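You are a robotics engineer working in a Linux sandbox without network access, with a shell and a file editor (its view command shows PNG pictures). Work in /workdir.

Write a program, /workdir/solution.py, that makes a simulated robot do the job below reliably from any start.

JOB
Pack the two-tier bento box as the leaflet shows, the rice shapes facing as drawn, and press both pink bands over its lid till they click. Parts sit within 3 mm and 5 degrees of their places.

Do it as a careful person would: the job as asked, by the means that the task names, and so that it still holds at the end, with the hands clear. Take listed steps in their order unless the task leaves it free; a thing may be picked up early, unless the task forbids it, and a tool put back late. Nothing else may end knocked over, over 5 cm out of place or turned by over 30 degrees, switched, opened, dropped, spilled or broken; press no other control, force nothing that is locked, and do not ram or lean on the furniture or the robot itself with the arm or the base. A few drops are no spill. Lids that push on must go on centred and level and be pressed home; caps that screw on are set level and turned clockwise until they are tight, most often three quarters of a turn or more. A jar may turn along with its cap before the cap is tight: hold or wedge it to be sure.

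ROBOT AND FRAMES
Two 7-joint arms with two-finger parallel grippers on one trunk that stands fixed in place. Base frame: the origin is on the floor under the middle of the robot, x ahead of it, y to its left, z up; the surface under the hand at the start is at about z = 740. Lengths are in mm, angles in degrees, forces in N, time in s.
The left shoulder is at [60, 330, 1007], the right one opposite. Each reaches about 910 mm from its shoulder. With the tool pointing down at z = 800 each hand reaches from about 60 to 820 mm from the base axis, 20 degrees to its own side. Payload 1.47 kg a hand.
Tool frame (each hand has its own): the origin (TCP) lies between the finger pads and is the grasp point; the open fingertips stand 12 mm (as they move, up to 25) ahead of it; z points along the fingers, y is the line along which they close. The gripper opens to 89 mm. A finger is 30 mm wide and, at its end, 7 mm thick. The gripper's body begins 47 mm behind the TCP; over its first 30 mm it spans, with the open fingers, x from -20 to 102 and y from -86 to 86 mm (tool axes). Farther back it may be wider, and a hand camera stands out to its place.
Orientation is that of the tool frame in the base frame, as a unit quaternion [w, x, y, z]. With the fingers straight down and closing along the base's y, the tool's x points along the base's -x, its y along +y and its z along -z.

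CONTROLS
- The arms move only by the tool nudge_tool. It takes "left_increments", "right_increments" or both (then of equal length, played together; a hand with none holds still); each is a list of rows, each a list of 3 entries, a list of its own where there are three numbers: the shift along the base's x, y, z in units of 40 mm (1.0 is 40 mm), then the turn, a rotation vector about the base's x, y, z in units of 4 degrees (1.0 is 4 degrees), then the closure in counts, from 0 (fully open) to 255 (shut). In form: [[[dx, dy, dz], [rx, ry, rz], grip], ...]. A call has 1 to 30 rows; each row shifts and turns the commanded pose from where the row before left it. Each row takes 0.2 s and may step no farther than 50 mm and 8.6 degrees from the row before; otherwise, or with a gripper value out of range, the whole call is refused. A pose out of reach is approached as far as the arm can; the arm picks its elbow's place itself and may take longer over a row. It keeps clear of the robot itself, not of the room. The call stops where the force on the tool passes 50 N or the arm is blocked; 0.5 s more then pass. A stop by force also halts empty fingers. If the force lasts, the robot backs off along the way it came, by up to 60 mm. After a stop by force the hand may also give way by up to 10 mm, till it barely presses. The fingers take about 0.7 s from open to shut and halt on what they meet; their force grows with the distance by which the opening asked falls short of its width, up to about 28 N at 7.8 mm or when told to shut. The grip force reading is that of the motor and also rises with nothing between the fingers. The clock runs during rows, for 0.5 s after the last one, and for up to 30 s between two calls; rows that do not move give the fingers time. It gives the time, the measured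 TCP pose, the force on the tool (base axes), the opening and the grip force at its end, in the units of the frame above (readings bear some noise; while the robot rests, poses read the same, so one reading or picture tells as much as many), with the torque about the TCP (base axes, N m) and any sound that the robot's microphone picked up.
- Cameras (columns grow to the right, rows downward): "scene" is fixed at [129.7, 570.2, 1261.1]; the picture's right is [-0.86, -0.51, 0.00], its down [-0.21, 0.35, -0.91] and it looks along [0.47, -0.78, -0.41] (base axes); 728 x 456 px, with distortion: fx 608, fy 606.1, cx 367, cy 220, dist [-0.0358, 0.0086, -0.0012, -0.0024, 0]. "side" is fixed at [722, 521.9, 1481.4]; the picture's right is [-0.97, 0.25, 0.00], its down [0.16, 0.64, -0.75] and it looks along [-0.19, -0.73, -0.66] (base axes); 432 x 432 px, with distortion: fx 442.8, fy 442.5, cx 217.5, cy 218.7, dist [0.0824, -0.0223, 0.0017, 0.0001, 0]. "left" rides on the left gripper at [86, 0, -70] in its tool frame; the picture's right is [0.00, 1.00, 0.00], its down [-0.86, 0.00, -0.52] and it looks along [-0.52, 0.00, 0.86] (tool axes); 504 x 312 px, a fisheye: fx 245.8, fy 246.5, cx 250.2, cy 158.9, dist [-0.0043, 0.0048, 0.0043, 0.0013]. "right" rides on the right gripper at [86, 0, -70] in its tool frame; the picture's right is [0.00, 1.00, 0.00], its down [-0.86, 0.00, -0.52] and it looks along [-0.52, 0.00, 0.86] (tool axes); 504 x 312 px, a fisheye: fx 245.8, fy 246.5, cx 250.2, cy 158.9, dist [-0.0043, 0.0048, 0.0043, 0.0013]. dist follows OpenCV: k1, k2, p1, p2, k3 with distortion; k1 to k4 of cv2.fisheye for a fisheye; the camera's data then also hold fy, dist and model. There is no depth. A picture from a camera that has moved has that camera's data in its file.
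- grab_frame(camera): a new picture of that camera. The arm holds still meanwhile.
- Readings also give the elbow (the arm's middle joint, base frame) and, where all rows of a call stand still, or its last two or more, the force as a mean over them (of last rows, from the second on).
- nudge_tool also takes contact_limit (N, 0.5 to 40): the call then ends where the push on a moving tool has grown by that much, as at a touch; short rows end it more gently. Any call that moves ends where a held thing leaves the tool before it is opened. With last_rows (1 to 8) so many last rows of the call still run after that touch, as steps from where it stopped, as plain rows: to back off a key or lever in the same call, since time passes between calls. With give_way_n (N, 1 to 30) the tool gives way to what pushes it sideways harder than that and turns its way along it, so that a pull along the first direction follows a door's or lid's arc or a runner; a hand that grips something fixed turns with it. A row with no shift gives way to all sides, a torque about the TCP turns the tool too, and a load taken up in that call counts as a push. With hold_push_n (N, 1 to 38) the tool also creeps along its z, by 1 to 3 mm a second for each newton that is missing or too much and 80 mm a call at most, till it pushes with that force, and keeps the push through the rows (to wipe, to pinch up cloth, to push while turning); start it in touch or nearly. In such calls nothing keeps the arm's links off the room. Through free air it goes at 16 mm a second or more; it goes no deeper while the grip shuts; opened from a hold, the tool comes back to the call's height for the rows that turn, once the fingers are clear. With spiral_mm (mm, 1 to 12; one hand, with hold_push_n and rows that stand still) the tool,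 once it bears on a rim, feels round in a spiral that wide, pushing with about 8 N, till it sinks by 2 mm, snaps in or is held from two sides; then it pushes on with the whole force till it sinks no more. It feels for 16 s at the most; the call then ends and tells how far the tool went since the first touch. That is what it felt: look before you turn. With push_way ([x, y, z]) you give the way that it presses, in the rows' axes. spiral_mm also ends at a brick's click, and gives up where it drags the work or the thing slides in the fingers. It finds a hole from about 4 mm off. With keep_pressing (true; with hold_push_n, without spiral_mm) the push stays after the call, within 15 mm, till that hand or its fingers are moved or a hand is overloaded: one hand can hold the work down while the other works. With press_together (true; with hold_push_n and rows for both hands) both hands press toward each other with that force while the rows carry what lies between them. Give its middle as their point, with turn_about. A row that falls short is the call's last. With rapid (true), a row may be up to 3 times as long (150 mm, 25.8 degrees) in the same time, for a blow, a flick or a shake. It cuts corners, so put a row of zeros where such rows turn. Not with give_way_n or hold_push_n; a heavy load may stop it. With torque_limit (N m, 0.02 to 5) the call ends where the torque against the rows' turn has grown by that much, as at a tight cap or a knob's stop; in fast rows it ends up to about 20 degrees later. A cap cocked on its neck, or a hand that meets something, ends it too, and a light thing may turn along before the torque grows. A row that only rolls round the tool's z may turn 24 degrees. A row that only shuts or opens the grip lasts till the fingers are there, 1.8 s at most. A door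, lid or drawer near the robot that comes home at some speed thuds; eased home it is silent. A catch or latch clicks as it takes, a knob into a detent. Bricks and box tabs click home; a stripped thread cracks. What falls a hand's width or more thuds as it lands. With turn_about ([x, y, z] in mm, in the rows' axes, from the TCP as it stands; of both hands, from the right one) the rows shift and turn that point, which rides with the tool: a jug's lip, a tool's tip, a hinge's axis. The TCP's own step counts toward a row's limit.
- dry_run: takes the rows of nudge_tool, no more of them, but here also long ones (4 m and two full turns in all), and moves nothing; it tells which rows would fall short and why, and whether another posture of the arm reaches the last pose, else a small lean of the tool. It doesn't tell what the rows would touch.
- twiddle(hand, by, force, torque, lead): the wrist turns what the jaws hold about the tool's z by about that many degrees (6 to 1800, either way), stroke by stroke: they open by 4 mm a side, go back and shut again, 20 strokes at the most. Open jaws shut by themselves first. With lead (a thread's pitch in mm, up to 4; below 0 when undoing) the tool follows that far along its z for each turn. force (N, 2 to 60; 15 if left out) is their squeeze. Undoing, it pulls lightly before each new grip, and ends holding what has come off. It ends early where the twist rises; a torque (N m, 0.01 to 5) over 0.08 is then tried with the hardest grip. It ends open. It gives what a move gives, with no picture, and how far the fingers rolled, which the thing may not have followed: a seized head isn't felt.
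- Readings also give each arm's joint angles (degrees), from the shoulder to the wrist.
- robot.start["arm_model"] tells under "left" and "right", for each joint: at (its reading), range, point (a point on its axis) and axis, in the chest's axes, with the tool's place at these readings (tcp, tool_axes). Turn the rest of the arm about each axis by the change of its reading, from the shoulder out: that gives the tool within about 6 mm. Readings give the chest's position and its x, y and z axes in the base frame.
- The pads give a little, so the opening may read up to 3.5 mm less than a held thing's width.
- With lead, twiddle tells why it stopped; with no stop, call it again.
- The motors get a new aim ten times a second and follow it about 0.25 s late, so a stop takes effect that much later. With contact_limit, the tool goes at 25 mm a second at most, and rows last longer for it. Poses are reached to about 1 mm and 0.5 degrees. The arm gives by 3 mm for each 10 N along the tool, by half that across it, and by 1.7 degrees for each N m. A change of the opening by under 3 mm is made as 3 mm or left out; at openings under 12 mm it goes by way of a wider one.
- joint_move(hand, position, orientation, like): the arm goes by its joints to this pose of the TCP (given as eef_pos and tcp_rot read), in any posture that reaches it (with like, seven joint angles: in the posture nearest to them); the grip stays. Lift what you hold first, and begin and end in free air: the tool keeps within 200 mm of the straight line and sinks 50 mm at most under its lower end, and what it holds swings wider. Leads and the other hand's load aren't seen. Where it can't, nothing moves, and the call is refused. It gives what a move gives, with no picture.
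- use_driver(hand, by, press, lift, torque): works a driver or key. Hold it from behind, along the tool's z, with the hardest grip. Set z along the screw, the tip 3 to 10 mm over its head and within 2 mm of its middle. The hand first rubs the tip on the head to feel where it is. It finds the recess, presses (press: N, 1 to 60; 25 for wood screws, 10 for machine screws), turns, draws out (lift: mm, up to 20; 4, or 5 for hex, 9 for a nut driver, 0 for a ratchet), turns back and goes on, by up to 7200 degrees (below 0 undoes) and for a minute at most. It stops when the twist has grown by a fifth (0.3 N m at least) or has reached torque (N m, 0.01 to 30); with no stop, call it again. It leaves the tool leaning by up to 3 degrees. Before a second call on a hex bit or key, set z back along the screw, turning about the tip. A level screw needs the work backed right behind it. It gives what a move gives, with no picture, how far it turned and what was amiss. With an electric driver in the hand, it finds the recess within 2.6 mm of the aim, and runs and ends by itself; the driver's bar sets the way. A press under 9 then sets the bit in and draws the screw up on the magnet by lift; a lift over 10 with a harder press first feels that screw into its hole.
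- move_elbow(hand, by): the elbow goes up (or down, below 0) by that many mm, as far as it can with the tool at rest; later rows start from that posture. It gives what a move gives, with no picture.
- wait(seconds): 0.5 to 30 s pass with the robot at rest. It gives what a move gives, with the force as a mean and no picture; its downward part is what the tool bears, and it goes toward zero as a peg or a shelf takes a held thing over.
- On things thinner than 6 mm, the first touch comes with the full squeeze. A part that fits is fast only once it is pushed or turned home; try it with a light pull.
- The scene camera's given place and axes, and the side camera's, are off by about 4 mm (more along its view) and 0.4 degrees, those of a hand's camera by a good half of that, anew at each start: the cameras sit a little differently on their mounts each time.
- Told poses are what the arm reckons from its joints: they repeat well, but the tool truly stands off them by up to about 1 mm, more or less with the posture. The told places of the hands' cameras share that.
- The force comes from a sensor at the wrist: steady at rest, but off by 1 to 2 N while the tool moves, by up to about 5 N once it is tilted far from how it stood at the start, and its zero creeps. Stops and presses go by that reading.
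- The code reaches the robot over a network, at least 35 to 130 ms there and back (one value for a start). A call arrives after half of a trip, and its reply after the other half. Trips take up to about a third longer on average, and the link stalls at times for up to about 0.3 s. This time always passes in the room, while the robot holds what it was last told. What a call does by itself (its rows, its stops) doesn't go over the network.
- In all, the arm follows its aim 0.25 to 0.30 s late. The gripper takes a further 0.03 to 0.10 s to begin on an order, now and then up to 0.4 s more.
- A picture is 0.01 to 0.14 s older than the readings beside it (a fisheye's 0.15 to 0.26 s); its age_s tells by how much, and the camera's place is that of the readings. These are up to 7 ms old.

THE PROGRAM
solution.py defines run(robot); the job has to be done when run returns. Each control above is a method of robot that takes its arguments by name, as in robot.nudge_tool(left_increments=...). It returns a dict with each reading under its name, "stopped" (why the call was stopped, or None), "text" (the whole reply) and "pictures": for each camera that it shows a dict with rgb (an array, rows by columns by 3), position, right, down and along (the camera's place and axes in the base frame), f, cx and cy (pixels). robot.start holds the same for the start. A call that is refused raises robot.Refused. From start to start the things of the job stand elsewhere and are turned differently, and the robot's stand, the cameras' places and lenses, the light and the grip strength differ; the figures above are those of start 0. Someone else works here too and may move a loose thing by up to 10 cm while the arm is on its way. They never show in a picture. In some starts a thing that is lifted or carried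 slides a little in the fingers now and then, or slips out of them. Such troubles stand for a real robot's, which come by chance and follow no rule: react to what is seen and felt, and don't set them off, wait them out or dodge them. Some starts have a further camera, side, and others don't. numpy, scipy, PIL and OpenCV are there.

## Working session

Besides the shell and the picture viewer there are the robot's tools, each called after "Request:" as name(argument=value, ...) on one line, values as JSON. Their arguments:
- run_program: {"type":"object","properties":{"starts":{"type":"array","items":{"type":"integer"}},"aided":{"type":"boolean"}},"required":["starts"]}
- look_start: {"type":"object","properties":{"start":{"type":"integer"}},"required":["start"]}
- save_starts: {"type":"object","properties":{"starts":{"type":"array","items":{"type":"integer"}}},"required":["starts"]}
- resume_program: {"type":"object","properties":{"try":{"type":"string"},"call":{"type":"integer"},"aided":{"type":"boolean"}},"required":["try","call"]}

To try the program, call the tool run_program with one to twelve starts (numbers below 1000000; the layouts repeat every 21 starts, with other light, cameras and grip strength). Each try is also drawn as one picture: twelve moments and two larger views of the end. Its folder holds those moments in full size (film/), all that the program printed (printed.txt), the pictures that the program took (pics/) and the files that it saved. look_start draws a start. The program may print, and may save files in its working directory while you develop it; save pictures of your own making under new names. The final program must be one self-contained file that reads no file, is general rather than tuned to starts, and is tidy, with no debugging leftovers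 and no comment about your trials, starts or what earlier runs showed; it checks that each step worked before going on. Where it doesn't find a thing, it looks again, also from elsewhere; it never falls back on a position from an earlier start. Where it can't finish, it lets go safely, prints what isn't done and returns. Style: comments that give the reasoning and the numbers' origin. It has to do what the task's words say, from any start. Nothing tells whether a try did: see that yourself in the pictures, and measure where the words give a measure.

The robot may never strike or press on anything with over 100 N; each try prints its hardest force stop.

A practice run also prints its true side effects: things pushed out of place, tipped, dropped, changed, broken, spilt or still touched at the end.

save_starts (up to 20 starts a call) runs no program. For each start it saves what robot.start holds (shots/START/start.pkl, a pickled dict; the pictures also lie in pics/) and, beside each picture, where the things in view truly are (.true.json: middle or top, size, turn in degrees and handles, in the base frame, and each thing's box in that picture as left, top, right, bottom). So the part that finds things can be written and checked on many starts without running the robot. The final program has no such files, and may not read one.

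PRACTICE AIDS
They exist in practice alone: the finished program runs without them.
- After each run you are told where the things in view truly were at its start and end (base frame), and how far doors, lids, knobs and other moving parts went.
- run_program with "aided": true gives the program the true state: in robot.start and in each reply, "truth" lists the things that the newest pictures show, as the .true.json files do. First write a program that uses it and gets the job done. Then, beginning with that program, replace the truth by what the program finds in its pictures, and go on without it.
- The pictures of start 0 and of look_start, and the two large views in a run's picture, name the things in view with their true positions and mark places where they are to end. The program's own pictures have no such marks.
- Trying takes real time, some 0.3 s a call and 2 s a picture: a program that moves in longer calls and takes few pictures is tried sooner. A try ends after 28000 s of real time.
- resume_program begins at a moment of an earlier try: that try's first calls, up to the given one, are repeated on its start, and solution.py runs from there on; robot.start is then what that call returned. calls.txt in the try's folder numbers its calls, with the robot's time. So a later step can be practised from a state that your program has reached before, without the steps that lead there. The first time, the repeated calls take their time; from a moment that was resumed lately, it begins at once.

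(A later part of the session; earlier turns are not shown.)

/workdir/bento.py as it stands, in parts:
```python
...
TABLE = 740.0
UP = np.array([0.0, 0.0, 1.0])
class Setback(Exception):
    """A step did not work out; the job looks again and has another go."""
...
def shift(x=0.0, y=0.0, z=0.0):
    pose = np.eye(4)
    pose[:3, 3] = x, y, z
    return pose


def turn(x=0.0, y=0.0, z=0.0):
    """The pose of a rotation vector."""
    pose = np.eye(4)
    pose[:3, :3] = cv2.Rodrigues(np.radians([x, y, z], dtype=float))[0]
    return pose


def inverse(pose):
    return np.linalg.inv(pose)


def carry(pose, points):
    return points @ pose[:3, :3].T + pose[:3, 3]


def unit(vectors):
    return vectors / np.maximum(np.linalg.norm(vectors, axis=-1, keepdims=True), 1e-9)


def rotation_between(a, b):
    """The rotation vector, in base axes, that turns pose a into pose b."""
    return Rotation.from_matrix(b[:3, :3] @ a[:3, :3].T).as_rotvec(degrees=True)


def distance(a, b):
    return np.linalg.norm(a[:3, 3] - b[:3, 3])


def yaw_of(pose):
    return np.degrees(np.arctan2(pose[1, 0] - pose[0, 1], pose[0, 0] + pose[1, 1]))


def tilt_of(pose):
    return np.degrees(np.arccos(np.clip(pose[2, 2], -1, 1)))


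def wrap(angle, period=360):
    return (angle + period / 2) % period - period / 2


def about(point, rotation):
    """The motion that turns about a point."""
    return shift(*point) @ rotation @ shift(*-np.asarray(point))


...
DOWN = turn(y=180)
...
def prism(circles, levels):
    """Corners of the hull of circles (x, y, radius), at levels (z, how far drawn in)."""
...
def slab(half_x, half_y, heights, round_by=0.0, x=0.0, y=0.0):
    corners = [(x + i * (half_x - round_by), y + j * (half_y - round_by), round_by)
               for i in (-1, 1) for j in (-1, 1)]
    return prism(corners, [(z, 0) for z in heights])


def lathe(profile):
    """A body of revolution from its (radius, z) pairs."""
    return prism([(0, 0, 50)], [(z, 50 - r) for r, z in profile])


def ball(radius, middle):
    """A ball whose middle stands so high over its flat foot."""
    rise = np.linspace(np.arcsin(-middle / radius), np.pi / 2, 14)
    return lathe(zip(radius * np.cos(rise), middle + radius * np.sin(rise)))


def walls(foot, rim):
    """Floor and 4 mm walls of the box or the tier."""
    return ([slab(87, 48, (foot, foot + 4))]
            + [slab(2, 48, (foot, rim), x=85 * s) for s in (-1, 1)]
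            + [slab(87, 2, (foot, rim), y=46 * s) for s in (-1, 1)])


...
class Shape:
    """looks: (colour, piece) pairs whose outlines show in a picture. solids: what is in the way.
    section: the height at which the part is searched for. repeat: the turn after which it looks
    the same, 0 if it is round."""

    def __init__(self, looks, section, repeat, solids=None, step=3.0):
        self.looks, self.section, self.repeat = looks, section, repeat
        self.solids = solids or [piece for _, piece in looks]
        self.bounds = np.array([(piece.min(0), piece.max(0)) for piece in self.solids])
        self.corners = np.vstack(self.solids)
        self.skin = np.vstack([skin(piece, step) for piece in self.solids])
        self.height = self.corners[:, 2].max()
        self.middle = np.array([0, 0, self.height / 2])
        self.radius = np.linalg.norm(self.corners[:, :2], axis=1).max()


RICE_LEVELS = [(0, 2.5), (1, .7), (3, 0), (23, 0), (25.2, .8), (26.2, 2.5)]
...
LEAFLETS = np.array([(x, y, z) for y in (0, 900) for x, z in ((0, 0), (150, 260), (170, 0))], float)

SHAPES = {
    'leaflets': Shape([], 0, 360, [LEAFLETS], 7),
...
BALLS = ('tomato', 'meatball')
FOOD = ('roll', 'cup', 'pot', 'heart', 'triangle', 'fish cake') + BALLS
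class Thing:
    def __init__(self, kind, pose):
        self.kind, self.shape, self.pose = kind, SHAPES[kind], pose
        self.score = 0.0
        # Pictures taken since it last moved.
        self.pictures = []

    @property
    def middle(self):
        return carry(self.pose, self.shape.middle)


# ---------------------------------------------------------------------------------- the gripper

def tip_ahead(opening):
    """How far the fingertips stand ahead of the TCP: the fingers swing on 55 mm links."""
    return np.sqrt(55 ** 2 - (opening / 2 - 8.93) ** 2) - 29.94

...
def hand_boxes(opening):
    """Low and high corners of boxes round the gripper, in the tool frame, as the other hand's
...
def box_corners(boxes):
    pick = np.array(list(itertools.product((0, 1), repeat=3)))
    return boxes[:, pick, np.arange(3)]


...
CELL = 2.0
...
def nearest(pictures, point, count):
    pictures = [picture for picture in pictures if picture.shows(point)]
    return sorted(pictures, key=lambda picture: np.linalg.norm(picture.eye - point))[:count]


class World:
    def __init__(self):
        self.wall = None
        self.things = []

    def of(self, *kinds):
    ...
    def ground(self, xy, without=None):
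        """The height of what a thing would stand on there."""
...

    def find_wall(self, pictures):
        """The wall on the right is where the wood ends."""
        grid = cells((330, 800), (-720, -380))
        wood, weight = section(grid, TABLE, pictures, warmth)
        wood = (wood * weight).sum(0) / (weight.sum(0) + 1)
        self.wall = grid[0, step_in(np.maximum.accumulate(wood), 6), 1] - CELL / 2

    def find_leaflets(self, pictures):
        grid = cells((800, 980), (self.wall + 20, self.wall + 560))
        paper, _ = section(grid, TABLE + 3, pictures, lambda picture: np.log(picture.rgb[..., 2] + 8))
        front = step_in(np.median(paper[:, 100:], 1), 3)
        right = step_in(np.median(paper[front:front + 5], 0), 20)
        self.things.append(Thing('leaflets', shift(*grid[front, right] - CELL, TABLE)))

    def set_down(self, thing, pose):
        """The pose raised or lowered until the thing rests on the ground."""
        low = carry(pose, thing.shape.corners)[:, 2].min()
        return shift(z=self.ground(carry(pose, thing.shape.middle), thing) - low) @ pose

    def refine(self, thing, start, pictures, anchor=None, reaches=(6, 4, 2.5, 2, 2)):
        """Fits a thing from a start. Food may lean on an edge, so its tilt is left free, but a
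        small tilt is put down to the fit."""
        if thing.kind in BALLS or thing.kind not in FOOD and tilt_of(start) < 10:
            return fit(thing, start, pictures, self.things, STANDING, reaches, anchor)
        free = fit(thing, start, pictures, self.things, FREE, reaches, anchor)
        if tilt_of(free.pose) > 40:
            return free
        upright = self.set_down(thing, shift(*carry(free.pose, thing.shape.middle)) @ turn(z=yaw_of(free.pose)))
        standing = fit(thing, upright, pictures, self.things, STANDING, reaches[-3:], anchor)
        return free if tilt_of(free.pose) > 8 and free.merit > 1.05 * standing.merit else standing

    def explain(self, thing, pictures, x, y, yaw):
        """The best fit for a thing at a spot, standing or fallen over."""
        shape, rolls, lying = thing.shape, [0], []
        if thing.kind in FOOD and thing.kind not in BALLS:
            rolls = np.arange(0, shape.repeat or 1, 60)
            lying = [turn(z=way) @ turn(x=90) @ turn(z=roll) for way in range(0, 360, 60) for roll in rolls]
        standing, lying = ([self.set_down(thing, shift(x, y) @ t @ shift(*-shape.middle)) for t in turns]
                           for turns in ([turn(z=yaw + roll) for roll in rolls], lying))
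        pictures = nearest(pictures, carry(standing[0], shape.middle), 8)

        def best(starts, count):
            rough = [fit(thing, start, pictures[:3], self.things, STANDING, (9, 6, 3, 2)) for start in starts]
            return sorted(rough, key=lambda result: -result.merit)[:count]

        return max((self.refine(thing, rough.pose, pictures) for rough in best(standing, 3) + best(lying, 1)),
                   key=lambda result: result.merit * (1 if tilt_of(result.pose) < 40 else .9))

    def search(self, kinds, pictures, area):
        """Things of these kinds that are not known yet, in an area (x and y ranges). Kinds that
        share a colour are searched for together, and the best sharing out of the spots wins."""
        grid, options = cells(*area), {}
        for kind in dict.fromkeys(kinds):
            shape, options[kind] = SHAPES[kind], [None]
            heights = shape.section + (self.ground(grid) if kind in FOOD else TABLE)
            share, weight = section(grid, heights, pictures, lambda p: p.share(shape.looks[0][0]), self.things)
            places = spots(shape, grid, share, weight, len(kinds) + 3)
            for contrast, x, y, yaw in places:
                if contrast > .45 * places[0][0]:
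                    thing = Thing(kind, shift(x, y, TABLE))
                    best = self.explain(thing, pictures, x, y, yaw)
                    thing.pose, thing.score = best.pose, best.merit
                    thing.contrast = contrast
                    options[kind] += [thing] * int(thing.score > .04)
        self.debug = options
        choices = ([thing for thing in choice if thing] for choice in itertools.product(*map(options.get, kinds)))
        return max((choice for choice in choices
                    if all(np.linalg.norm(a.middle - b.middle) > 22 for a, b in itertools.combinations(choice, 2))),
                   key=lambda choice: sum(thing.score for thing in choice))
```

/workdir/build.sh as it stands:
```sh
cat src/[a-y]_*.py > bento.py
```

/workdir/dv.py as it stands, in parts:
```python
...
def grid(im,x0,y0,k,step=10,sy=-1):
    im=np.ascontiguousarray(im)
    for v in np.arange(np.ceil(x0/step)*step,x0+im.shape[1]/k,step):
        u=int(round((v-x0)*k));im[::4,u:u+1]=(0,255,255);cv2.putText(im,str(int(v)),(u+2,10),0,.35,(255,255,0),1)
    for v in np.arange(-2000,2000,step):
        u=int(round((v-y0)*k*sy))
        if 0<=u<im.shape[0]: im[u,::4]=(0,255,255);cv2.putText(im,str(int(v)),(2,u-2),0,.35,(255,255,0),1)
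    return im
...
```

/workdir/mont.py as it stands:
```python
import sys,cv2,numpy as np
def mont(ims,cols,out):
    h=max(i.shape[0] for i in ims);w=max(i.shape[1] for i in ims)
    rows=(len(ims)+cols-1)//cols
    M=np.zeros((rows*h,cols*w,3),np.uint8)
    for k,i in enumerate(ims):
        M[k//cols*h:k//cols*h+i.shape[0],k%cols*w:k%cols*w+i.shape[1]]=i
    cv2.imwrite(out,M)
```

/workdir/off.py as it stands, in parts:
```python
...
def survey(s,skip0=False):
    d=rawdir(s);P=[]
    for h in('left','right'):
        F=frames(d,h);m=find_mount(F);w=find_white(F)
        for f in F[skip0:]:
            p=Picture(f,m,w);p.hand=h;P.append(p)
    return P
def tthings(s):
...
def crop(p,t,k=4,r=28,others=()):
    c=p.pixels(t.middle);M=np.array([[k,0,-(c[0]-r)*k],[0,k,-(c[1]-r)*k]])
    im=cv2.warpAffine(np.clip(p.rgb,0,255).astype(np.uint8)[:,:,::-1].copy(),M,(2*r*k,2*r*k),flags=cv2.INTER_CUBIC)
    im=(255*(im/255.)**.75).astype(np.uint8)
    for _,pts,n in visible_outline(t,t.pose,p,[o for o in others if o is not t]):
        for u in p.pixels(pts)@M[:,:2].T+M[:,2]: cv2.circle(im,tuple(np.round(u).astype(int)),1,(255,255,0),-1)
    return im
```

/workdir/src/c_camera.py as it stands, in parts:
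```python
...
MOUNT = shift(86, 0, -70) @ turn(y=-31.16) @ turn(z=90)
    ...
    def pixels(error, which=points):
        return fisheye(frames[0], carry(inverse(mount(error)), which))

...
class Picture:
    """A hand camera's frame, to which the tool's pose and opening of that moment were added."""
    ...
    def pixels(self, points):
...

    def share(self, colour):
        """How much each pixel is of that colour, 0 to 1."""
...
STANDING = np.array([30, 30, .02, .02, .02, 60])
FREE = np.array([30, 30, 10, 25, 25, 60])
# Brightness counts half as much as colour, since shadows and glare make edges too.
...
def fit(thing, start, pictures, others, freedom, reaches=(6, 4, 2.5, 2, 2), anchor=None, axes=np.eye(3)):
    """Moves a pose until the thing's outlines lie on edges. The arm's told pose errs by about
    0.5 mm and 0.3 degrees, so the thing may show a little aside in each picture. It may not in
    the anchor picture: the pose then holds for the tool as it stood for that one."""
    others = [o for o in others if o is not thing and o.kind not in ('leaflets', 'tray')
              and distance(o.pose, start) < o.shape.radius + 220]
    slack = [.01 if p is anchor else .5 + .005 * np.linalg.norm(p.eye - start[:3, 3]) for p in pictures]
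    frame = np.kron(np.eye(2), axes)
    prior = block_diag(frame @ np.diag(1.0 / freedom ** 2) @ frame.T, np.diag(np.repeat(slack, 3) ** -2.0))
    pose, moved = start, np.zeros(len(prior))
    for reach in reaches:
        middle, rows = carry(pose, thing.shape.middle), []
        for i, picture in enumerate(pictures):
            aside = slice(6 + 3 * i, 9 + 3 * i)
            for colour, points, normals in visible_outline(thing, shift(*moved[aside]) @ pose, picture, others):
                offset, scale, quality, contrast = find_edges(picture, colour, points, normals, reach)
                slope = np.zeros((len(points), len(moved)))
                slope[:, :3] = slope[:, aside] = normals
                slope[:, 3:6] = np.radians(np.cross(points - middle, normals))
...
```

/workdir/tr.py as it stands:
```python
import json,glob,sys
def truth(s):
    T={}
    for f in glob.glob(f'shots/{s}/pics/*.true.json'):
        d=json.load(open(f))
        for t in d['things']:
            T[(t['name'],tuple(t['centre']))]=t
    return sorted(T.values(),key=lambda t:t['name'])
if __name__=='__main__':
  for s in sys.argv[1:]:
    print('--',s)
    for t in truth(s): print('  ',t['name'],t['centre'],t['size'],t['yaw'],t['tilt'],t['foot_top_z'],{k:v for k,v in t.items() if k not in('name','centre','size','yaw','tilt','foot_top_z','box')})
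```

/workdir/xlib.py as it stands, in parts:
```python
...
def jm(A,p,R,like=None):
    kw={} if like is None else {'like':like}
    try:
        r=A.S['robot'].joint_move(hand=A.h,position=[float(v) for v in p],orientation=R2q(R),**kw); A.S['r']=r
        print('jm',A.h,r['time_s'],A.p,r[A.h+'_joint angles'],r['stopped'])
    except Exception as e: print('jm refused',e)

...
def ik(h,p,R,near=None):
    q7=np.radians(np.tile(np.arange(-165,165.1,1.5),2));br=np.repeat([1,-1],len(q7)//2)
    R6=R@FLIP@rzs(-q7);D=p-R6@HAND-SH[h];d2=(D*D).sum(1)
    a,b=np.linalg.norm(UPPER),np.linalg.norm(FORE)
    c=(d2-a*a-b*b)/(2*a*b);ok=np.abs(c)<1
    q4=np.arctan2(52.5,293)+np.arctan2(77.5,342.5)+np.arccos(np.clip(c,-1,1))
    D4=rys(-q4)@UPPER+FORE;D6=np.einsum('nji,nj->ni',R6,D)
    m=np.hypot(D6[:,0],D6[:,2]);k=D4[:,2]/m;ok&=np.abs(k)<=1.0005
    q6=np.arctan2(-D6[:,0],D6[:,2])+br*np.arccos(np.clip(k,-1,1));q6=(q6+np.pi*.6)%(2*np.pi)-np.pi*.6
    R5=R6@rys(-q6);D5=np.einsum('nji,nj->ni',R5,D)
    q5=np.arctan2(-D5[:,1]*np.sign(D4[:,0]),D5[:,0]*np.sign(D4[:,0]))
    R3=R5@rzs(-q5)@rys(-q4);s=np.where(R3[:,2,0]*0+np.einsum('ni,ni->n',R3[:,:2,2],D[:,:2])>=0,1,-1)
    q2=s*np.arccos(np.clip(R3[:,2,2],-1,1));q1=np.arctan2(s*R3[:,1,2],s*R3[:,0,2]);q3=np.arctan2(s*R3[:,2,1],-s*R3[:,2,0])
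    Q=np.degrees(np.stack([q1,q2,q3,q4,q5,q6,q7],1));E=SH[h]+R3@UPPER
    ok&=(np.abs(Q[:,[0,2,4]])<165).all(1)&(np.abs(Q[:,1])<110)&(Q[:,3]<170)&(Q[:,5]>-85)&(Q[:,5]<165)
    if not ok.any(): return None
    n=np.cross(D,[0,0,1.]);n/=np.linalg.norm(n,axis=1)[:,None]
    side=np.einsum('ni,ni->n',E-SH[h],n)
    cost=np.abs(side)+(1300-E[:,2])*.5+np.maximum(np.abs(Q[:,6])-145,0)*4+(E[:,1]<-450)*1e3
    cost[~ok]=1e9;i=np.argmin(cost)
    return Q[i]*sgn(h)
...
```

```bash
cd /workdir && tail -22 runs/021*/solution.py; cat runs/021*/printed.txt | cut -c1-190 | head -30
```

```text
        s.g=g;s.S['r']=s.rb.nudge_tool(**{s.h+'_increments':[[[0,0,0],[0,0,0],int(g)]]*n})
    def width(s,w,n=1): s.grip(int(round(np.interp(-w,[-88.8,-72,-54,-43.9,-36.7,-30,-18.7,-7.9,0],[0,50,100,130,150,170,200,230,252]))),n)
    def wait(s,t=.5): s.S['r']=s.rb.wait(seconds=t)
    def look(s,cam=None):
        s.wait();r=s.rb.grab_frame(camera=cam or s.h);s.S['truth']=r.get('truth');return r['pictures'][cam or s.h]
def hands(robot):
    S={'robot':robot,'r':robot.start,'truth':robot.start.get('truth')}
    return S,H(S,'left'),H(S,'right')
def tru(S,name): return sorted([t for t in S['truth'] if name in t['name']],key=lambda t:t['centre'][1])
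def show(S,name): print('  ',[(t['centre'],t['yaw'],t['tilt'],t['foot_top_z']) for t in tru(S,name)])
def ex(S): print('   ',[k for k in S['r']['text'].split('\n') if not k.startswith(('left','right','chest','time','stops so'))],[k for k in S['r'] if 'left' not in k and 'right' not in k and k not in('stopped','text','time_s','chest position','chest axes','stops so far','truth','pictures')])
def run(robot):
    S,l,r=hands(robot);r.g=255
    r.by([0,0,8],step=2);r.wait();r.say('pull');ex(S);r.look();show(S,'bento')
    r.by([0,0,-10],step=2,contact_limit=3);r.width(30);ex(S)
    r.go([r.p[0],r.p[1],871]);r.grip(255);r.say('grip');ex(S)
    r.by([0,0,6],step=2);r.wait();r.say('pull');ex(S)
    r.by([0,0,-14],step=2,contact_limit=2);r.say('down');ex(S)
    for f in(4,8,15,25,38):
        S['r']=robot.nudge_tool(right_increments=[[[0,0,0],[0,0,0],255]]*8,hold_push_n=f);r.say(str(f));ex(S)
    r.look();show(S,'bento')
    r.p=r.mp;r.by([0,0,12],step=2);r.wait();r.say('pull');ex(S);r.look();show(S,'bento')
pull r t=223.5 p=[519.6, 37.0, 872.1] F=[0.0, 0.2, -0.2] T=[-0.03, 0.0, 0.0] w=21.9 gf=28.0  
    [] []
   [([464.0, 37.0, 762.0], -180.0, 0, [740.0, 785.0]), ([464.0, 38.0, 804.0], -179.0, 0, [779.0, 830.0]), ([464.0, 38.0, 843.0], -179.0, 0, [824.0, 863.0])]
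    [] []
grip r t=229.3 p=[519.4, 36.6, 871.0] F=[-0.1, 0.0, 0.0] T=[0.01, -0.01, -0.01] w=21.9 gf=27.8  
    [] []
pull r t=231.7 p=[519.5, 36.7, 876.7] F=[0.0, 0.0, 0.0] T=[0.01, 0.0, 0.0] w=21.9 gf=28.3  
    [] []
down r t=233.3 p=[519.6, 37.0, 871.2] F=[-0.1, -0.2, 0.5] T=[0.04, 0.0, 0.0] w=21.9 gf=27.6 stopped in row 5 (right hand): the force on the tool changed by as much as was asked; the commande
    ["stopped in row 5 (right hand): the force on the tool changed by as much as was asked; the commanded pose now lies on the row's line, as far along as the tool got"] []
4 r t=235.5 p=[519.9, 37.1, 871.1] F=[-0.7, -0.9, 3.8] T=[-0.04, 0.06, 0.01] w=21.9 gf=27.6  
    [] []
8 r t=237.7 p=[519.8, 37.2, 871.1] F=[-1.0, -1.2, 6.4] T=[-0.09, 0.11, 0.0] w=21.9 gf=28.5  
    [] []
15 r t=240.0 p=[520.6, 37.8, 870.9] F=[-2.4, -2.6, 14.9] T=[-0.26, 0.28, 0.0] w=21.9 gf=28.1  
    [] []
25 r t=242.2 p=[522.0, 38.7, 869.4] F=[-5.5, -5.9, 24.7] T=[-0.15, 0.14, 0.03] w=21.9 gf=27.9  
    ['heard: snap'] ['heard']
38 r t=244.4 p=[523.6, 40.3, 868.2] F=[-7.1, -6.9, 37.1] T=[-0.12, 0.22, 0.04] w=21.9 gf=27.6  
    [] []
   [([468.0, 41.0, 762.0], -179.0, 0, [740.0, 785.0]), ([468.0, 41.0, 804.0], -179.0, 0, [779.0, 830.0]), ([468.0, 41.0, 843.0], -179.0, 0, [824.0, 863.0])]
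pull r t=248.5 p=[523.8, 40.5, 868.1] F=[0.7, -0.1, 18.3] T=[0.05, -0.17, 0.02] w=21.9 gf=28.0  
    [] []
   [([468.0, 41.0, 762.0], -179.0, 0, [740.0, 785.0]), ([468.0, 41.0, 804.0], -179.0, 0, [779.0, 830.0]), ([468.0, 42.0, 843.0], -179.0, 0, [824.0, 863.0])]
```

```bash
cd /workdir && cat > src/e_arm.py <<'E'


# ----------------------------------------------------------------------------------------- arms
# Links and joint ranges as robot.start['arm_model'] gives them. The left arm counts every other
# joint the other way round. The ranges keep 10 degrees in hand for corrections.

SHOULDER = {'left': np.array([60., 330, 1007]), 'right': np.array([60., -330, 1007])}
SENSE = {'left': np.array([-1., 1, -1, 1, -1, 1, -1]), 'right': np.ones(7)}
UPPER_ARM, FOREARM, WRIST = np.array([52.5, 0, 293]), np.array([-77.5, 0, 342.5]), np.array([-76, 0, 246.8])
LOWEST = np.array([-165, -106, -165, 7, -165, -85, -165])
HIGHEST = np.array([165, 108, 165, 171, 165, 168, 165])
HALF_TURN = np.diag([-1., -1, 1])
LINK_RADIUS = 80


def round_z(angles):
    c, s, o = np.cos(angles), np.sin(angles), np.zeros_like(angles)
    return np.stack([c, -s, o, s, c, o, o, o, o + 1], -1).reshape(-1, 3, 3)


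def round_y(angles):
    c, s, o = np.cos(angles), np.sin(angles), np.zeros_like(angles)
    return np.stack([c, o, s, o, o + 1, o, -s, o, c], -1).reshape(-1, 3, 3)


def forward(side, joints):
    """For rows of joint angles: the tool's poses, and the centres of balls that cover the arm."""
    q = np.radians(np.atleast_2d(joints) * SENSE[side]).T
    upper = round_z(q[0]) @ round_y(q[1]) @ round_z(q[2])
    fore = upper @ round_y(q[3])
    flange = fore @ round_z(q[4]) @ round_y(q[5])
    elbow = SHOULDER[side] + upper @ UPPER_ARM
    wrist = elbow + fore @ FOREARM
    tools = np.tile(np.eye(4), (len(wrist), 1, 1))
    tools[:, :3, :3], tools[:, :3, 3] = flange @ round_z(q[6]) @ HALF_TURN, wrist + flange @ WRIST
    return tools, np.stack([elbow + (wrist - elbow) * k for k in np.linspace(0, 1, 6)], 1)


def postures(side, tool):
    """Joint angles that reach a pose, and how awkward each set is. With the last joint chosen,
    the wrist's place is known and the other six follow in closed form."""
    q7 = np.radians(np.tile(np.arange(-165, 165.1, 1.5), 2))
    flange = tool[:3, :3] @ HALF_TURN @ round_z(-q7)
    reach = tool[:3, 3] - flange @ WRIST - SHOULDER[side]
    a, b = np.linalg.norm(UPPER_ARM), np.linalg.norm(FOREARM)
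    bend = ((reach ** 2).sum(1) - a * a - b * b) / (2 * a * b)
    q4 = np.arctan2(*UPPER_ARM[::2]) - np.arctan2(*FOREARM[::2]) + np.arccos(np.clip(bend, -1, 1))
    in_fore, in_flange = round_y(-q4) @ UPPER_ARM + FOREARM, np.einsum('nji,nj->ni', flange, reach)
    pitch = in_fore[:, 2] / np.hypot(in_flange[:, 0], in_flange[:, 2])
    q6 = np.arctan2(-in_flange[:, 0], in_flange[:, 2])
    q6 += np.repeat([1, -1], len(q7) // 2) * np.arccos(np.clip(pitch, -1, 1))
    rolled = flange @ round_y(-q6)
    across = np.einsum('nji,nj->ni', rolled, reach) * np.sign(in_fore[:, :1])
    q5 = np.arctan2(-across[:, 1], across[:, 0])
    upper = rolled @ round_z(-q5) @ round_y(-q4)
    ahead = np.where((upper[:, :2, 2] * reach[:, :2]).sum(1) >= 0, 1, -1)
    q1, q3 = np.arctan2(*(ahead * upper[:, 1::-1, 2].T)), np.arctan2(ahead * upper[:, 2, 1], -ahead * upper[:, 2, 0])
    joints = np.degrees([q1, ahead * np.arccos(np.clip(upper[:, 2, 2], -1, 1)), q3, q4, q5, q6, q7]).T
    joints[:, 5] = wrap(joints[:, 5] - 45) + 45
    spare = np.minimum(joints - LOWEST, HIGHEST - joints).min(1)
    # Left to itself the arm carries its elbow high over the line from shoulder to wrist. A
    # nearly straight arm is soft and slow to follow.
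    elbow = upper @ UPPER_ARM
    aside = np.abs((elbow * unit(np.cross(reach, UP))).sum(1))
    awkward = (aside + .5 * (298 - elbow[:, 2]) + 4 * np.maximum(20 - spare, 0) + 1500 * np.maximum(bend - .8, 0))
    good = (np.abs(bend) < .97) & (np.abs(pitch) < 1.0005) & (spare >= 0) & (elbow[:, 2] > 60)
    return joints[good] * SENSE[side], awkward[good] / 100


# Counts of the gripper and the openings that they give.
COUNTS = ((252, 0), (230, 7.9), (200, 18.7), (170, 30), (150, 36.7), (130, 43.9), (100, 54), (50, 72), (0, 88.8))
OPEN = 88.8
# Free travel keeps this far from everything.
MARGIN = 14.0


class Hand:
    def __init__(self, side, robot, world):
        self.side, self.robot, self.world = side, robot, world
        self.other = None
        self.read(robot.start)
        # The pose and the grip that the arm was last told.
        self.aim, self.grip = self.tool, 0
        self.mount, self.white = MOUNT, np.ones(3)
        # The thing in the jaws, and its pose in the tool frame.
        self.load = self.held = None

    def read(self, reply):
        w, *xyz = reply[f'{self.side}_tcp_rot']
        self.tool = shift(*reply[f'{self.side}_eef_pos'])
        self.tool[:3, :3] = Rotation.from_quat([*xyz, w]).as_matrix()
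        self.joints = np.array(reply[f'{self.side}_joint angles'], float)
        self.opening, self.squeeze = reply[f'{self.side}_grip_width'], reply[f'{self.side}_grasp_force']
        self.force = np.array(reply[f'{self.side}_wrist_force'], float)

    def call(self, control, **arguments):
        try:
            reply = getattr(self.robot, control)(**arguments)
        except self.robot.Refused as refusal:
            raise Setback(f'{control} was refused: {refusal}') from refusal
        self.read(reply)
        self.other.read(reply)
        if self.load:
            self.load.pose = self.tool @ self.held
        return reply

    def nudge(self, way=np.zeros(3), spin=np.zeros(3), rows=1, **options):
        row = [(way / 40).tolist(), (spin / 4).tolist(), self.grip]
        return self.call('nudge_tool', **{f'{self.side}_increments': [row] * rows}, **options)

    def open(self, width):
        counts, widths = zip(*COUNTS)
        grip = round(np.interp(width, widths, counts)) if width else 255
        if grip != self.grip:
            self.grip = grip
            self.nudge()

    def move(self, goal, step=25.0, **options):
        """Goes straight to a pose in rows of so many mm. Returns why it stopped short, if it did.
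        Rows add up on the pose last told, so that is what they are reckoned from."""
        start, way, spin = self.aim, (goal - self.aim)[:3, 3], rotation_between(self.aim, goal)
        rows = int(max(np.linalg.norm(way) / step, np.linalg.norm(spin) / 5)) + 1
        self.aim = goal
        for done in range(0, rows, 30):
            stopped = self.nudge(way / rows, spin / rows, min(30, rows - done), **options)['stopped']
            if stopped:
                part = (self.tool - start)[:3, 3] @ way / max(way @ way, 1e-9)
                self.aim = about(start[:3, 3], turn(*spin * np.clip(part, 0, 1))) @ start
                self.aim = shift(*way * part) @ self.aim if 'commanded pose' in stopped else self.tool
                return stopped
        return None

    def go(self, goal, step=25.0, **options):
        """A straight move that has to arrive."""
        stopped = self.move(goal, step, **options)
        if stopped or distance(self.tool, goal) > 6:
            raise Setback(f'the {self.side} hand did not get there ({stopped})')

    def frame(self):
        """A picture is up to 0.26 s older than its readings, so the arm rests first."""
        self.call('wait', seconds=.5)
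        frame = self.robot.grab_frame(camera=self.side)['pictures'][self.side]
        return dict(frame, tool=self.tool, opening=self.opening)

    def look(self):
        return Picture(self.frame(), self.mount, self.white)

    def arm_gap(self, links):
        """How far the arm's links stay from the room and the other arm, for each row of balls."""
        other = forward(self.other.side, self.other.joints)[1][0]
        other = np.vstack([other, carry(self.other.tool, np.array([(0, 0, -170), (30, 0, -90), (0, 0, -30)]))])
        apart = np.linalg.norm(links[:, :, None] - other, axis=3).min(2) - LINK_RADIUS
        return np.minimum(self.world.room_gap(links), apart).min(1) - LINK_RADIUS

    def gap(self, tool, opening=None, ignore=None, limit=MARGIN):
        """How far the hand, with what it holds, stays from everything at a pose."""
        boxes = hand_boxes(round(self.opening if opening is None else opening, 1))
        gap = self.world.gap(tool, boxes, (ignore, self.load), limit)
        if self.load and ignore is not self.load:
            gap = min(gap, self.world.gap(tool @ self.held, self.load.shape.bounds, (self.load,), limit))
        return gap

    def posture(self, tool, like=None):
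        """The best joint angles for a pose and their cost, or None."""
        joints, cost = postures(self.side, tool)
        if len(joints):
            cost = cost + np.abs(joints - (self.joints if like is None else like)).max(1) / 300
            best = np.argsort(cost)[:25]
            best = best[self.arm_gap(forward(self.side, joints[best])[1]) > 5]
            if len(best):
                return joints[best[0]], cost[best[0]]
        return None

    def way_is_clear(self, start, end, slack):
        """Checks a straight way between two postures. slack: (place, gap) pairs of the journey's
        ends, which may lie closer to things than the margin."""
        rough = forward(self.side, np.linspace(start, end, 9))[0]
        swept = np.abs(np.diff(rough[:, :3] @ (110, 80, 0, 1), axis=0)).sum() + np.abs(end - start).max()
        tools, links = forward(self.side, np.linspace(start, end, int(swept / 16) + 3))
        hands = tools[:, :3, 3, None] + tools[:, :3, :3] @ np.array([(0, 0, -170), (30, 0, -90), (0, 0, -30)]).T
        if self.arm_gap(links)[1:].min() < 0 or self.other.hand_gap(hands.transpose(0, 2, 1)) < 0:
            return False
        for tool in tools:
            need = min([MARGIN] + [gap - 1.5 + .2 * np.linalg.norm(tool[:3, 3] - place) for place, gap in slack])
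            if self.gap(tool) < need - .01:
                return False
        return True

    def hand_gap(self, centres):
        """How far balls round the other hand stay from this arm and hand."""
        own = np.vstack([forward(self.side, self.joints)[1][0],
                         carry(self.tool, np.array([(0, 0, -170), (30, 0, -90), (0, 0, -30)]))])
        return np.linalg.norm(centres[..., None, :] - own, axis=-1).min() - 2 * LINK_RADIUS - 20

    def route(self, goal):
        """Postures that lead to a pose. joint_move heeds no obstacle, so each leg is checked
        here; legs are only checked once they are part of the shortest way that is left."""
        last = self.posture(goal)
        if last is None:
            raise Setback(f'the {self.side} arm does not reach')
        nodes = [self.joints, last[0]]
        for tool, like in ((self.tool, self.joints), (goal, last[0])):
            level = turn(z=yaw_of(tool @ DOWN)) @ DOWN
            vias = [shift(z=60) @ tool, shift(-30, 30, 150) @ tool, shift(*tool[:2, 3] * .85, 1000) @ level,
                    shift(420, SHOULDER[self.side][1] * .6, 1030) @ level]
            nodes += [found[0] for found in (self.posture(via, like) for via in vias) if found]
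        nodes = np.array(nodes)
        slack = [(tool[:3, 3], self.gap(tool)) for tool in (self.tool, goal)]
        cost = (np.abs(nodes[:, None] - nodes) * (1, 1, 1, 1, .6, .6, .4)).max(2) + 15
        clear = set()
        while True:
            before = dijkstra(cost, indices=0, return_predecessors=True)[1]
            if before[1] < 0:
                raise Setback(f'the {self.side} arm has no free way')
            path = [1]
            while path[0]:
                path.insert(0, before[path[0]])
            for leg in zip(path, path[1:]):
                if leg not in clear and not self.way_is_clear(*nodes[list(leg)], slack):
                    cost[leg] = np.inf
                    break
                clear.add(leg)
            else:
                return nodes[path]

    def travel(self, goal):
        """Goes to a pose by the joints, in pieces so short that the arm can take no other way."""
        path = self.route(goal)
        for start, end in zip(path, path[1:]):
            pieces = int((np.abs(end - start) / (45, 45, 45, 45, 60, 60, 150)).max()) + 1
            for joints in np.linspace(start, end, pieces + 1)[1:]:
                self.aim = goal if np.array_equal(joints, path[-1]) else forward(self.side, joints)[0][0]
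                x, y, z, w = Rotation.from_matrix(self.aim[:3, :3]).as_quat().tolist()
                try:
                    stopped = self.call('joint_move', hand=self.side, position=self.aim[:3, 3].tolist(),
                                        orientation=[w, x, y, z], like=joints.tolist())['stopped']
                    if stopped:
                        raise Setback(f'the {self.side} arm stopped on its way ({stopped})')
                except Setback:
                    self.aim = self.tool
                    raise
E
python - <<'E'
s=open('/workdir/src/d_world.py').read()
s=s.replace('''        self.wall = None
        self.things = []
''','''        # Until the table has been surveyed, the hands keep well over it and well off the wall.
        self.wall, self.floor = -460.0, TABLE + 140
        self.things = [Thing('leaflets', shift(850, -600, TABLE))]
''')
s=s.replace('''    def find_wall(self''','''    def room_gap(self, points):
        """How far points stay from the table, the wall and its window sill, the leaflets' plane
        and the robot's trunk."""
        x, y, z = np.moveaxis(points, -1, 0)
        sill = np.maximum.reduce([x - 520, y - self.wall - 45, np.abs(z - 1015) - 20])
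        front, right = self.things[0].pose[:2, 3]
        leaflets = np.maximum.reduce([.866 * (front - x) + .5 * (z - TABLE), right - y, z - 1005])
        trunk = np.hypot(np.maximum(x - 20, 0), np.maximum(np.abs(y) - 150, 0)) - 90
        return np.minimum.reduce([z - self.floor, y - self.wall, sill, leaflets, np.where(z < 1150, trunk, np.inf)])

    def gap(self, pose, boxes, ignore, limit):
        """How far boxes at a pose stay from the room and the things, up to a limit."""
        corners = carry(pose, box_corners(boxes))
        gap = min(limit, self.room_gap(corners).min())
        low, high = corners.min(1) - limit, corners.max(1) + limit
        for thing in self.things:
            points, first, last = thing.skin
            near = ((low < last) & (high > first)).all(1)
            if thing not in ignore and near.any():
                points = points[((points > low[near].min(0)) & (points < high[near].max(0))).all(1)]
                points = carry(inverse(pose), points)[:, None]
                outside = np.maximum(boxes[near, 0] - points, points - boxes[near, 1])
                gaps = np.linalg.norm(np.maximum(outside, 0), axis=2) + np.minimum(outside.max(2), 0)
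                gap = gaps.min(initial=gap)
        return gap

    def find_wall(self''')
s=s.replace("self.things.append(Thing('leaflets', shift(*grid[front, right] - CELL, TABLE)))","self.things[0].pose = shift(*grid[front, right] - CELL, TABLE)")
s=s.replace('''    def set_down(self, thing, pose):
        """The pose raised or lowered until the thing rests on the ground."""
        low = carry(pose, thing.shape.corners)[:, 2].min()
        return shift(z=self.ground(carry(pose, thing.shape.middle), thing) - low) @ pose
''','''    def set_down(self, thing, pose):
        """The pose raised or lowered until the thing rests on the ground; by the tray's edge
        that may be either of two heights."""
        low = carry(pose, thing.shape.corners)[:, 2].min()
        around = carry(pose, thing.shape.middle)[:2] + [(0, 0), (6, 0), (-6, 0), (0, 6), (0, -6)]
        return [shift(z=height - low) @ pose for height in np.unique(self.ground(around, thing))]
''')
a=s.index('    def refine(');b=s.index('    def search(')
s=s[:a]+'''    def refine(self, thing, start, pictures, anchor=None, reaches=(6, 4, 2.5, 2, 2)):
        """Fits a thing from a start. Food may lean on an edge, so it is tried with a free tilt
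        too, but a small tilt is put down to the fit."""
        if thing.kind not in FOOD or thing.kind in BALLS or tilt_of(start) > 50:
            return fit(thing, start, pictures, self.things, STANDING, reaches, anchor)
        free = fit(thing, start, pictures, self.things, FREE, reaches, anchor)
        upright = shift(*carry(free.pose, thing.shape.middle)) @ turn(z=yaw_of(free.pose))
        standing = max((fit(thing, pose, pictures, self.things, STANDING, reaches[1:], anchor)
                        for pose in self.set_down(thing, upright @ shift(*-thing.shape.middle))),
                       key=lambda result: result.merit)
        return free if 8 < tilt_of(free.pose) < 45 and free.merit > 1.05 * standing.merit else standing

    def explain(self, thing, pictures, x, y, yaw):
        """The best fit for a thing at a spot, standing or fallen over."""
        shape = thing.shape
        standing = [turn(z=yaw + more) for more in range(0, shape.repeat * (thing.kind in FOOD) or 1, 40)]
        lying = [turn(z=way) @ side for way in range(0, 360, 30) for side in shape.sides]
        pictures = nearest(pictures, np.array([x, y, TABLE + shape.section]), 8)

        def best(turns, count):
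            rough = [fit(thing, start, pictures[:3], self.things, ROUGH, (9, 6, 3, 2)) for t in turns
                     for start in self.set_down(thing, shift(x, y) @ t @ shift(*-shape.middle))]
            return sorted(rough, key=lambda result: -result.merit)[:count]

        return max((self.refine(thing, start, pictures) for rough in best(standing, 3) + best(lying, 1)
                    for start in self.set_down(thing, rough.pose)),
                   key=lambda result: result.merit * (1 if tilt_of(result.pose) < 50 else .9))

'''+s[b:]
open('/workdir/src/d_world.py','w').write(s)
s=open('/workdir/src/c_camera.py').read()
s=s.replace("FREE = np.array(","ROUGH = np.array([30, 30, 2, .02, .02, 60])\nFREE = np.array(")
s=s.replace("    frame = np.kron(np.eye(2), axes)\n","    frame = np.kron(np.eye(2), axes)\n    if not thing.shape.repeat and tilt_of(start) < 1:\n        freedom = freedom * (1, 1, 1, 1, 1, 1)\n") if 0 else s
open('/workdir/src/c_camera.py','w').write(s)
s=open('/workdir/src/b_shapes.py').read()
s=s.replace('''    the same, 0 if it is round."""

    def __init__(self, looks, section, repeat, solids=None, step=3.0):
        self.looks, self.section, self.repeat = looks, section, repeat
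''','''    the same, 0 if it is round. sides: the turns that lay it on each side that it may fall on."""

    def __init__(self, looks, section, repeat, solids=None, sides=(), step=2.0):
        self.looks, self.section, self.repeat, self.sides = looks, section, repeat, sides
''')
a=s.index("SHAPES = {");b=s.index("BALLS =")
s=s[:a]+'''LYING = turn(x=90)

SHAPES = {
    'leaflets': Shape([], 0, 360, [LEAFLETS], step=7),
    'tray': Shape([('slate', slab(160, 87, (0, 9), 14))], 9, 180, step=4),
    'box': Shape([('red', slab(83.2, 44.4, (44.3,), 1.5))], 44, 180,
                 walls(0, 45) + [slab(11, 54, (1, 8), x=55 * s) for s in (-1, 1)]),
    'tier': Shape([('red', slab(83.2, 44.4, (50.3,), 1.5))], 50, 180, walls(6, 51) + [slab(82, 43, (0, 6))]),
    'lid': Shape([('red', slab(24, 7, (14, 39), 1.5)), ('black', slab(87, 48, (6, 14), 5))], 30, 180,
                 [slab(24, 7, (14, 39)), slab(87, 48, (0, 15))]),
    'band': Shape([('pink', slab(11, 53, (92, 100)))]
                  + [('pink', slab(11, 2, (0, 92), y=51 * s)) for s in (-1, 1)], 96, 180),
    'divider': Shape([('green', slab(2, 43.5, (0, 33)))], 28, 180),
    'rack': Shape([], 0, 180, [slab(85, 32, (0, 22))]),
    # Two lobes and a tip; the tip points along -y.
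    'heart': Shape([('pink', prism([(10.3 * s, 8.3, 12), (0, -15.7, 4.7)], RICE_LEVELS)) for s in (-1, 1)],
                   16, 360, sides=[LYING @ turn(z=roll) for roll in (-50.6, 50.6, 180)]),
    # The origin is under its red dot, and one corner points along +y.
    'triangle': Shape([('white', prism([(-14.2, -8.2, 8.5), (14.2, -8.2, 8.5), (0, 16.4, 8.5)], RICE_LEVELS)),
                       ('red', lathe([(5, 26), (5, 26.4)]))], 16, 120, sides=[LYING]),
    'cup': Shape([('orange', lathe([(14.7, 0), (20.2, 20)]))], 15, 0, sides=[turn(x=75)]),
    'roll': Shape([('yellow', lathe([(16.5, 0), (17.6, 1.2), (17.6, 24.6), (16.5, 25.8)]))], 16, 0, sides=[LYING]),
    'pot': Shape([('blue', lathe([(14.7, 18), (14.7, 27), (13.7, 28)])), ('sauce', lathe([(12, 0), (12, 18)]))],
                 22, 0, sides=[turn(x=82)]),
    'fish cake': Shape([('white', lathe([(16, 0), (16.9, 1), (16.9, 19), (16, 20)]))], 15, 0, sides=[LYING]),
    'tomato': Shape([('tomato', ball(12.9, 12))], 13, 0),
    'meatball': Shape([('brown', ball(13.2, 12.3))], 13, 0),
}
'''+s[b:]
s=s.replace('''        self.pictures = []

''','''        self.pictures = []
        self.skinned = None, None

    @property
    def skin(self):
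        """Points all over it, and their lowest and highest coordinates."""
        if self.skinned[0] is not self.pose:
            points = carry(self.pose, self.shape.skin)
            self.skinned = self.pose, (points, points.min(0), points.max(0))
        return self.skinned[1]

''')
open('/workdir/src/b_shapes.py','w').write(s)
E
sh build.sh; export OMP_NUM_THREADS=1 OPENBLAS_NUM_THREADS=1; python - <<'E'
import time;t=time.time()
from bento import *
print(time.time()-t)
import xlib
for side in('left','right'):
    T=shift(500,-100,800)@turn(z=250)@turn(y=20)@DOWN
    t=time.time();J,c=postures(side,T);print(time.time()-t,len(J),J[c.argmin()].round(1),c.min(),xlib.ik(side,T[:3,3],T[:3,:3]).round(1),np.abs(forward(side,J)[0]-T).max())
E
python det.py
```

```text
1.1554639339447021
0.0007073879241943359 38 [ 50.   47.2   0.5  75.5 -18.9  68.9 129. ] 0.6966865035155848 [ 50.   47.2   0.5  75.5 -18.9  68.9 129. ] 3.410605131648481e-13
0.00044274330139160156 117 [ 26.1  15.1  -0.2 132.9  39.4  22.1 -79.5] 0.14550166026378542 [ 26.1  15.1  -0.2 132.9  39.4  22.1 -79.5] 4.547473508864641e-13
== 1 wall -483.0 leaf [ 860. -339.] meatball(0.08/0.13 @[ 246. -349.]) 22s
== 0 wall -583.0 leaf [ 860. -437.] 22s
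== 3 wall -483.0 leaf [ 864. -327.] heart(0.31/0.49 @[540. 266.]) meatball(0.08/0.14 @[ 246. -351.]) 20s
== 2 wall -583.0 leaf [ 862. -437.] pot[0.24 t82] 24s
== 4 wall -483.0 leaf [ 868. -317.] !!triangle[0.13 t90/0 e91 @[ 758. -415.] y-91/8.0]triangle(0.13/0.13 @[ 676. -278.]) 20s
== 5 wall -483.0 leaf [ 876. -293.] !!heart[0.64 t19/20 e6 @[ 856. -398.] y136/10.0] 22s
== 6 wall -483.0 leaf [ 862. -337.] !!meatball[0.14 t0/0 e12 @[ 895. -391.] y11/-175.0] 23s
== 7 wall -483.0 leaf [ 868. -323.] triangle(0.14/0.19 @[ 258. -497.]) 20s
== 8 wall -483.0 leaf [ 866. -323.] fish cake(0.23/0.25 @[ 525. -311.]) 19s
== 9 wall -481.0 leaf [ 866. -317.] pot[0.30 t82] 18s
== 11 wall -531.0 leaf [ 862. -387.] meatball low 0.06 19s
== 10 wall -483.0 leaf [ 860. -337.] 21s
== 12 wall -483.0 leaf [ 864. -335.] meatball(0.07/0.07 @[ 249. -347.])meatball low 0.07 19s
== 13 wall -481.0 leaf [ 862. -355.] 17s
== 14 wall -581.0 leaf [ 864. -443.] 18s
== 15 wall -531.0 leaf [ 866. -403.] !!meatball[0.17 t0/76 e12 @[ 860. -499.] y-5/61.0] 20s
== 17 wall -483.0 leaf [ 860. -337.] meatball(0.08/0.09 @[676. 312.])meatball low 0.09 17s
== 16 wall -481.0 leaf [ 864. -259.] 19s
== 18 wall -481.0 leaf [ 862. -337.] !!triangle[0.16 t20/0 e148 @[ 681. -279.] y61/-85.0]fish cake(0.21/0.16 @[ 813. -391.]) 19s
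== 19 wall -481.0 leaf [ 870. -335.] 20s
== 20 wall -481.0 leaf [ 860. -337.] 17s
```

```bash
cd /workdir
cat > t.py <<'E'
from off import *
R=pickle.load(open('worlds.pkl','rb'));ims=[]
for s,kind in [(4,'triangle'),(18,'triangle'),(7,'triangle'),(8,'fish cake'),(6,'meatball'),(11,'meatball'),(12,'meatball'),(17,'meatball')]:
    P=survey(s);W=World();W.wall=R[s][1];W.things=[Thing(k,p) for k,p in R[s][0] if k not in('triangle','fish cake','meatball')]
    tt=[t for t in tthings(s) if t.kind==kind] or [Thing(k,p) for k,p in R[s][0] if k==kind]
    t=tt[0]
    if kind=='triangle': t.pose=t.pose@shift(0,-4.1,0)
    Q=nearest(P,t.middle,8);f=W.refine(t,t.pose,Q);e=W.explain(t,P,*t.middle[:2],0)
    print(s,kind,t.middle.round(),'from truth',round(f.edges,2),round(f.contrast,2),'explain',round(e.edges,2),round(e.contrast,2),(e.pose-t.pose)[:3,3].round(1))
    t.pose=f.pose
    for i in range(4):
        p=Q[min(i,len(Q)-1)];ims.append(crop(p,t,k=3,r=30));c=p.pixels(t.middle);M=np.array([[3,0,-(c[0]-30)*3],[0,3,-(c[1]-30)*3]])
        ims.append(cv2.cvtColor((cv2.warpAffine(p.share(t.shape.looks[0][0]),M,(180,180))*255).astype(np.uint8),8))
mont(ims,8,'v/a.png')
E
python t.py
```

```text
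4 triangle [ 814. -347.  762.] from truth 0.62 0.5 explain 0.62 0.5 [1.6 0.1 0. ]
18 triangle [ 547. -349.  762.] from truth 0.51 0.31 explain 0.51 0.31 [-1.7  0.2  0. ]
7 triangle [ 454. -279.  753.] from truth 0.69 0.78 explain 0.69 0.77 [-0.8 -0.2 -0. ]
8 fish cake [ 815. -409.  751.] from truth 0.34 0.42 explain 0.33 0.41 [ 0.  -1.3  0.1]
6 meatball [ 884. -387.  753.] from truth 0.18 0.4 explain 0.15 0.37 [11.7 -4.   0. ]
11 meatball [ 553. -261.  753.] from truth 0.16 0.15 explain 0.16 0.15 [0.6 0.6 0. ]
12 meatball [ 460. -312.  753.] from truth 0.17 0.25 explain 0.11 0.21 [ 5.7 -0.5  0. ]
17 meatball [ 474. -267.  753.] from truth 0.15 0.32 explain 0.1 0.28 [ 4.8 -2.2  0. ]
```

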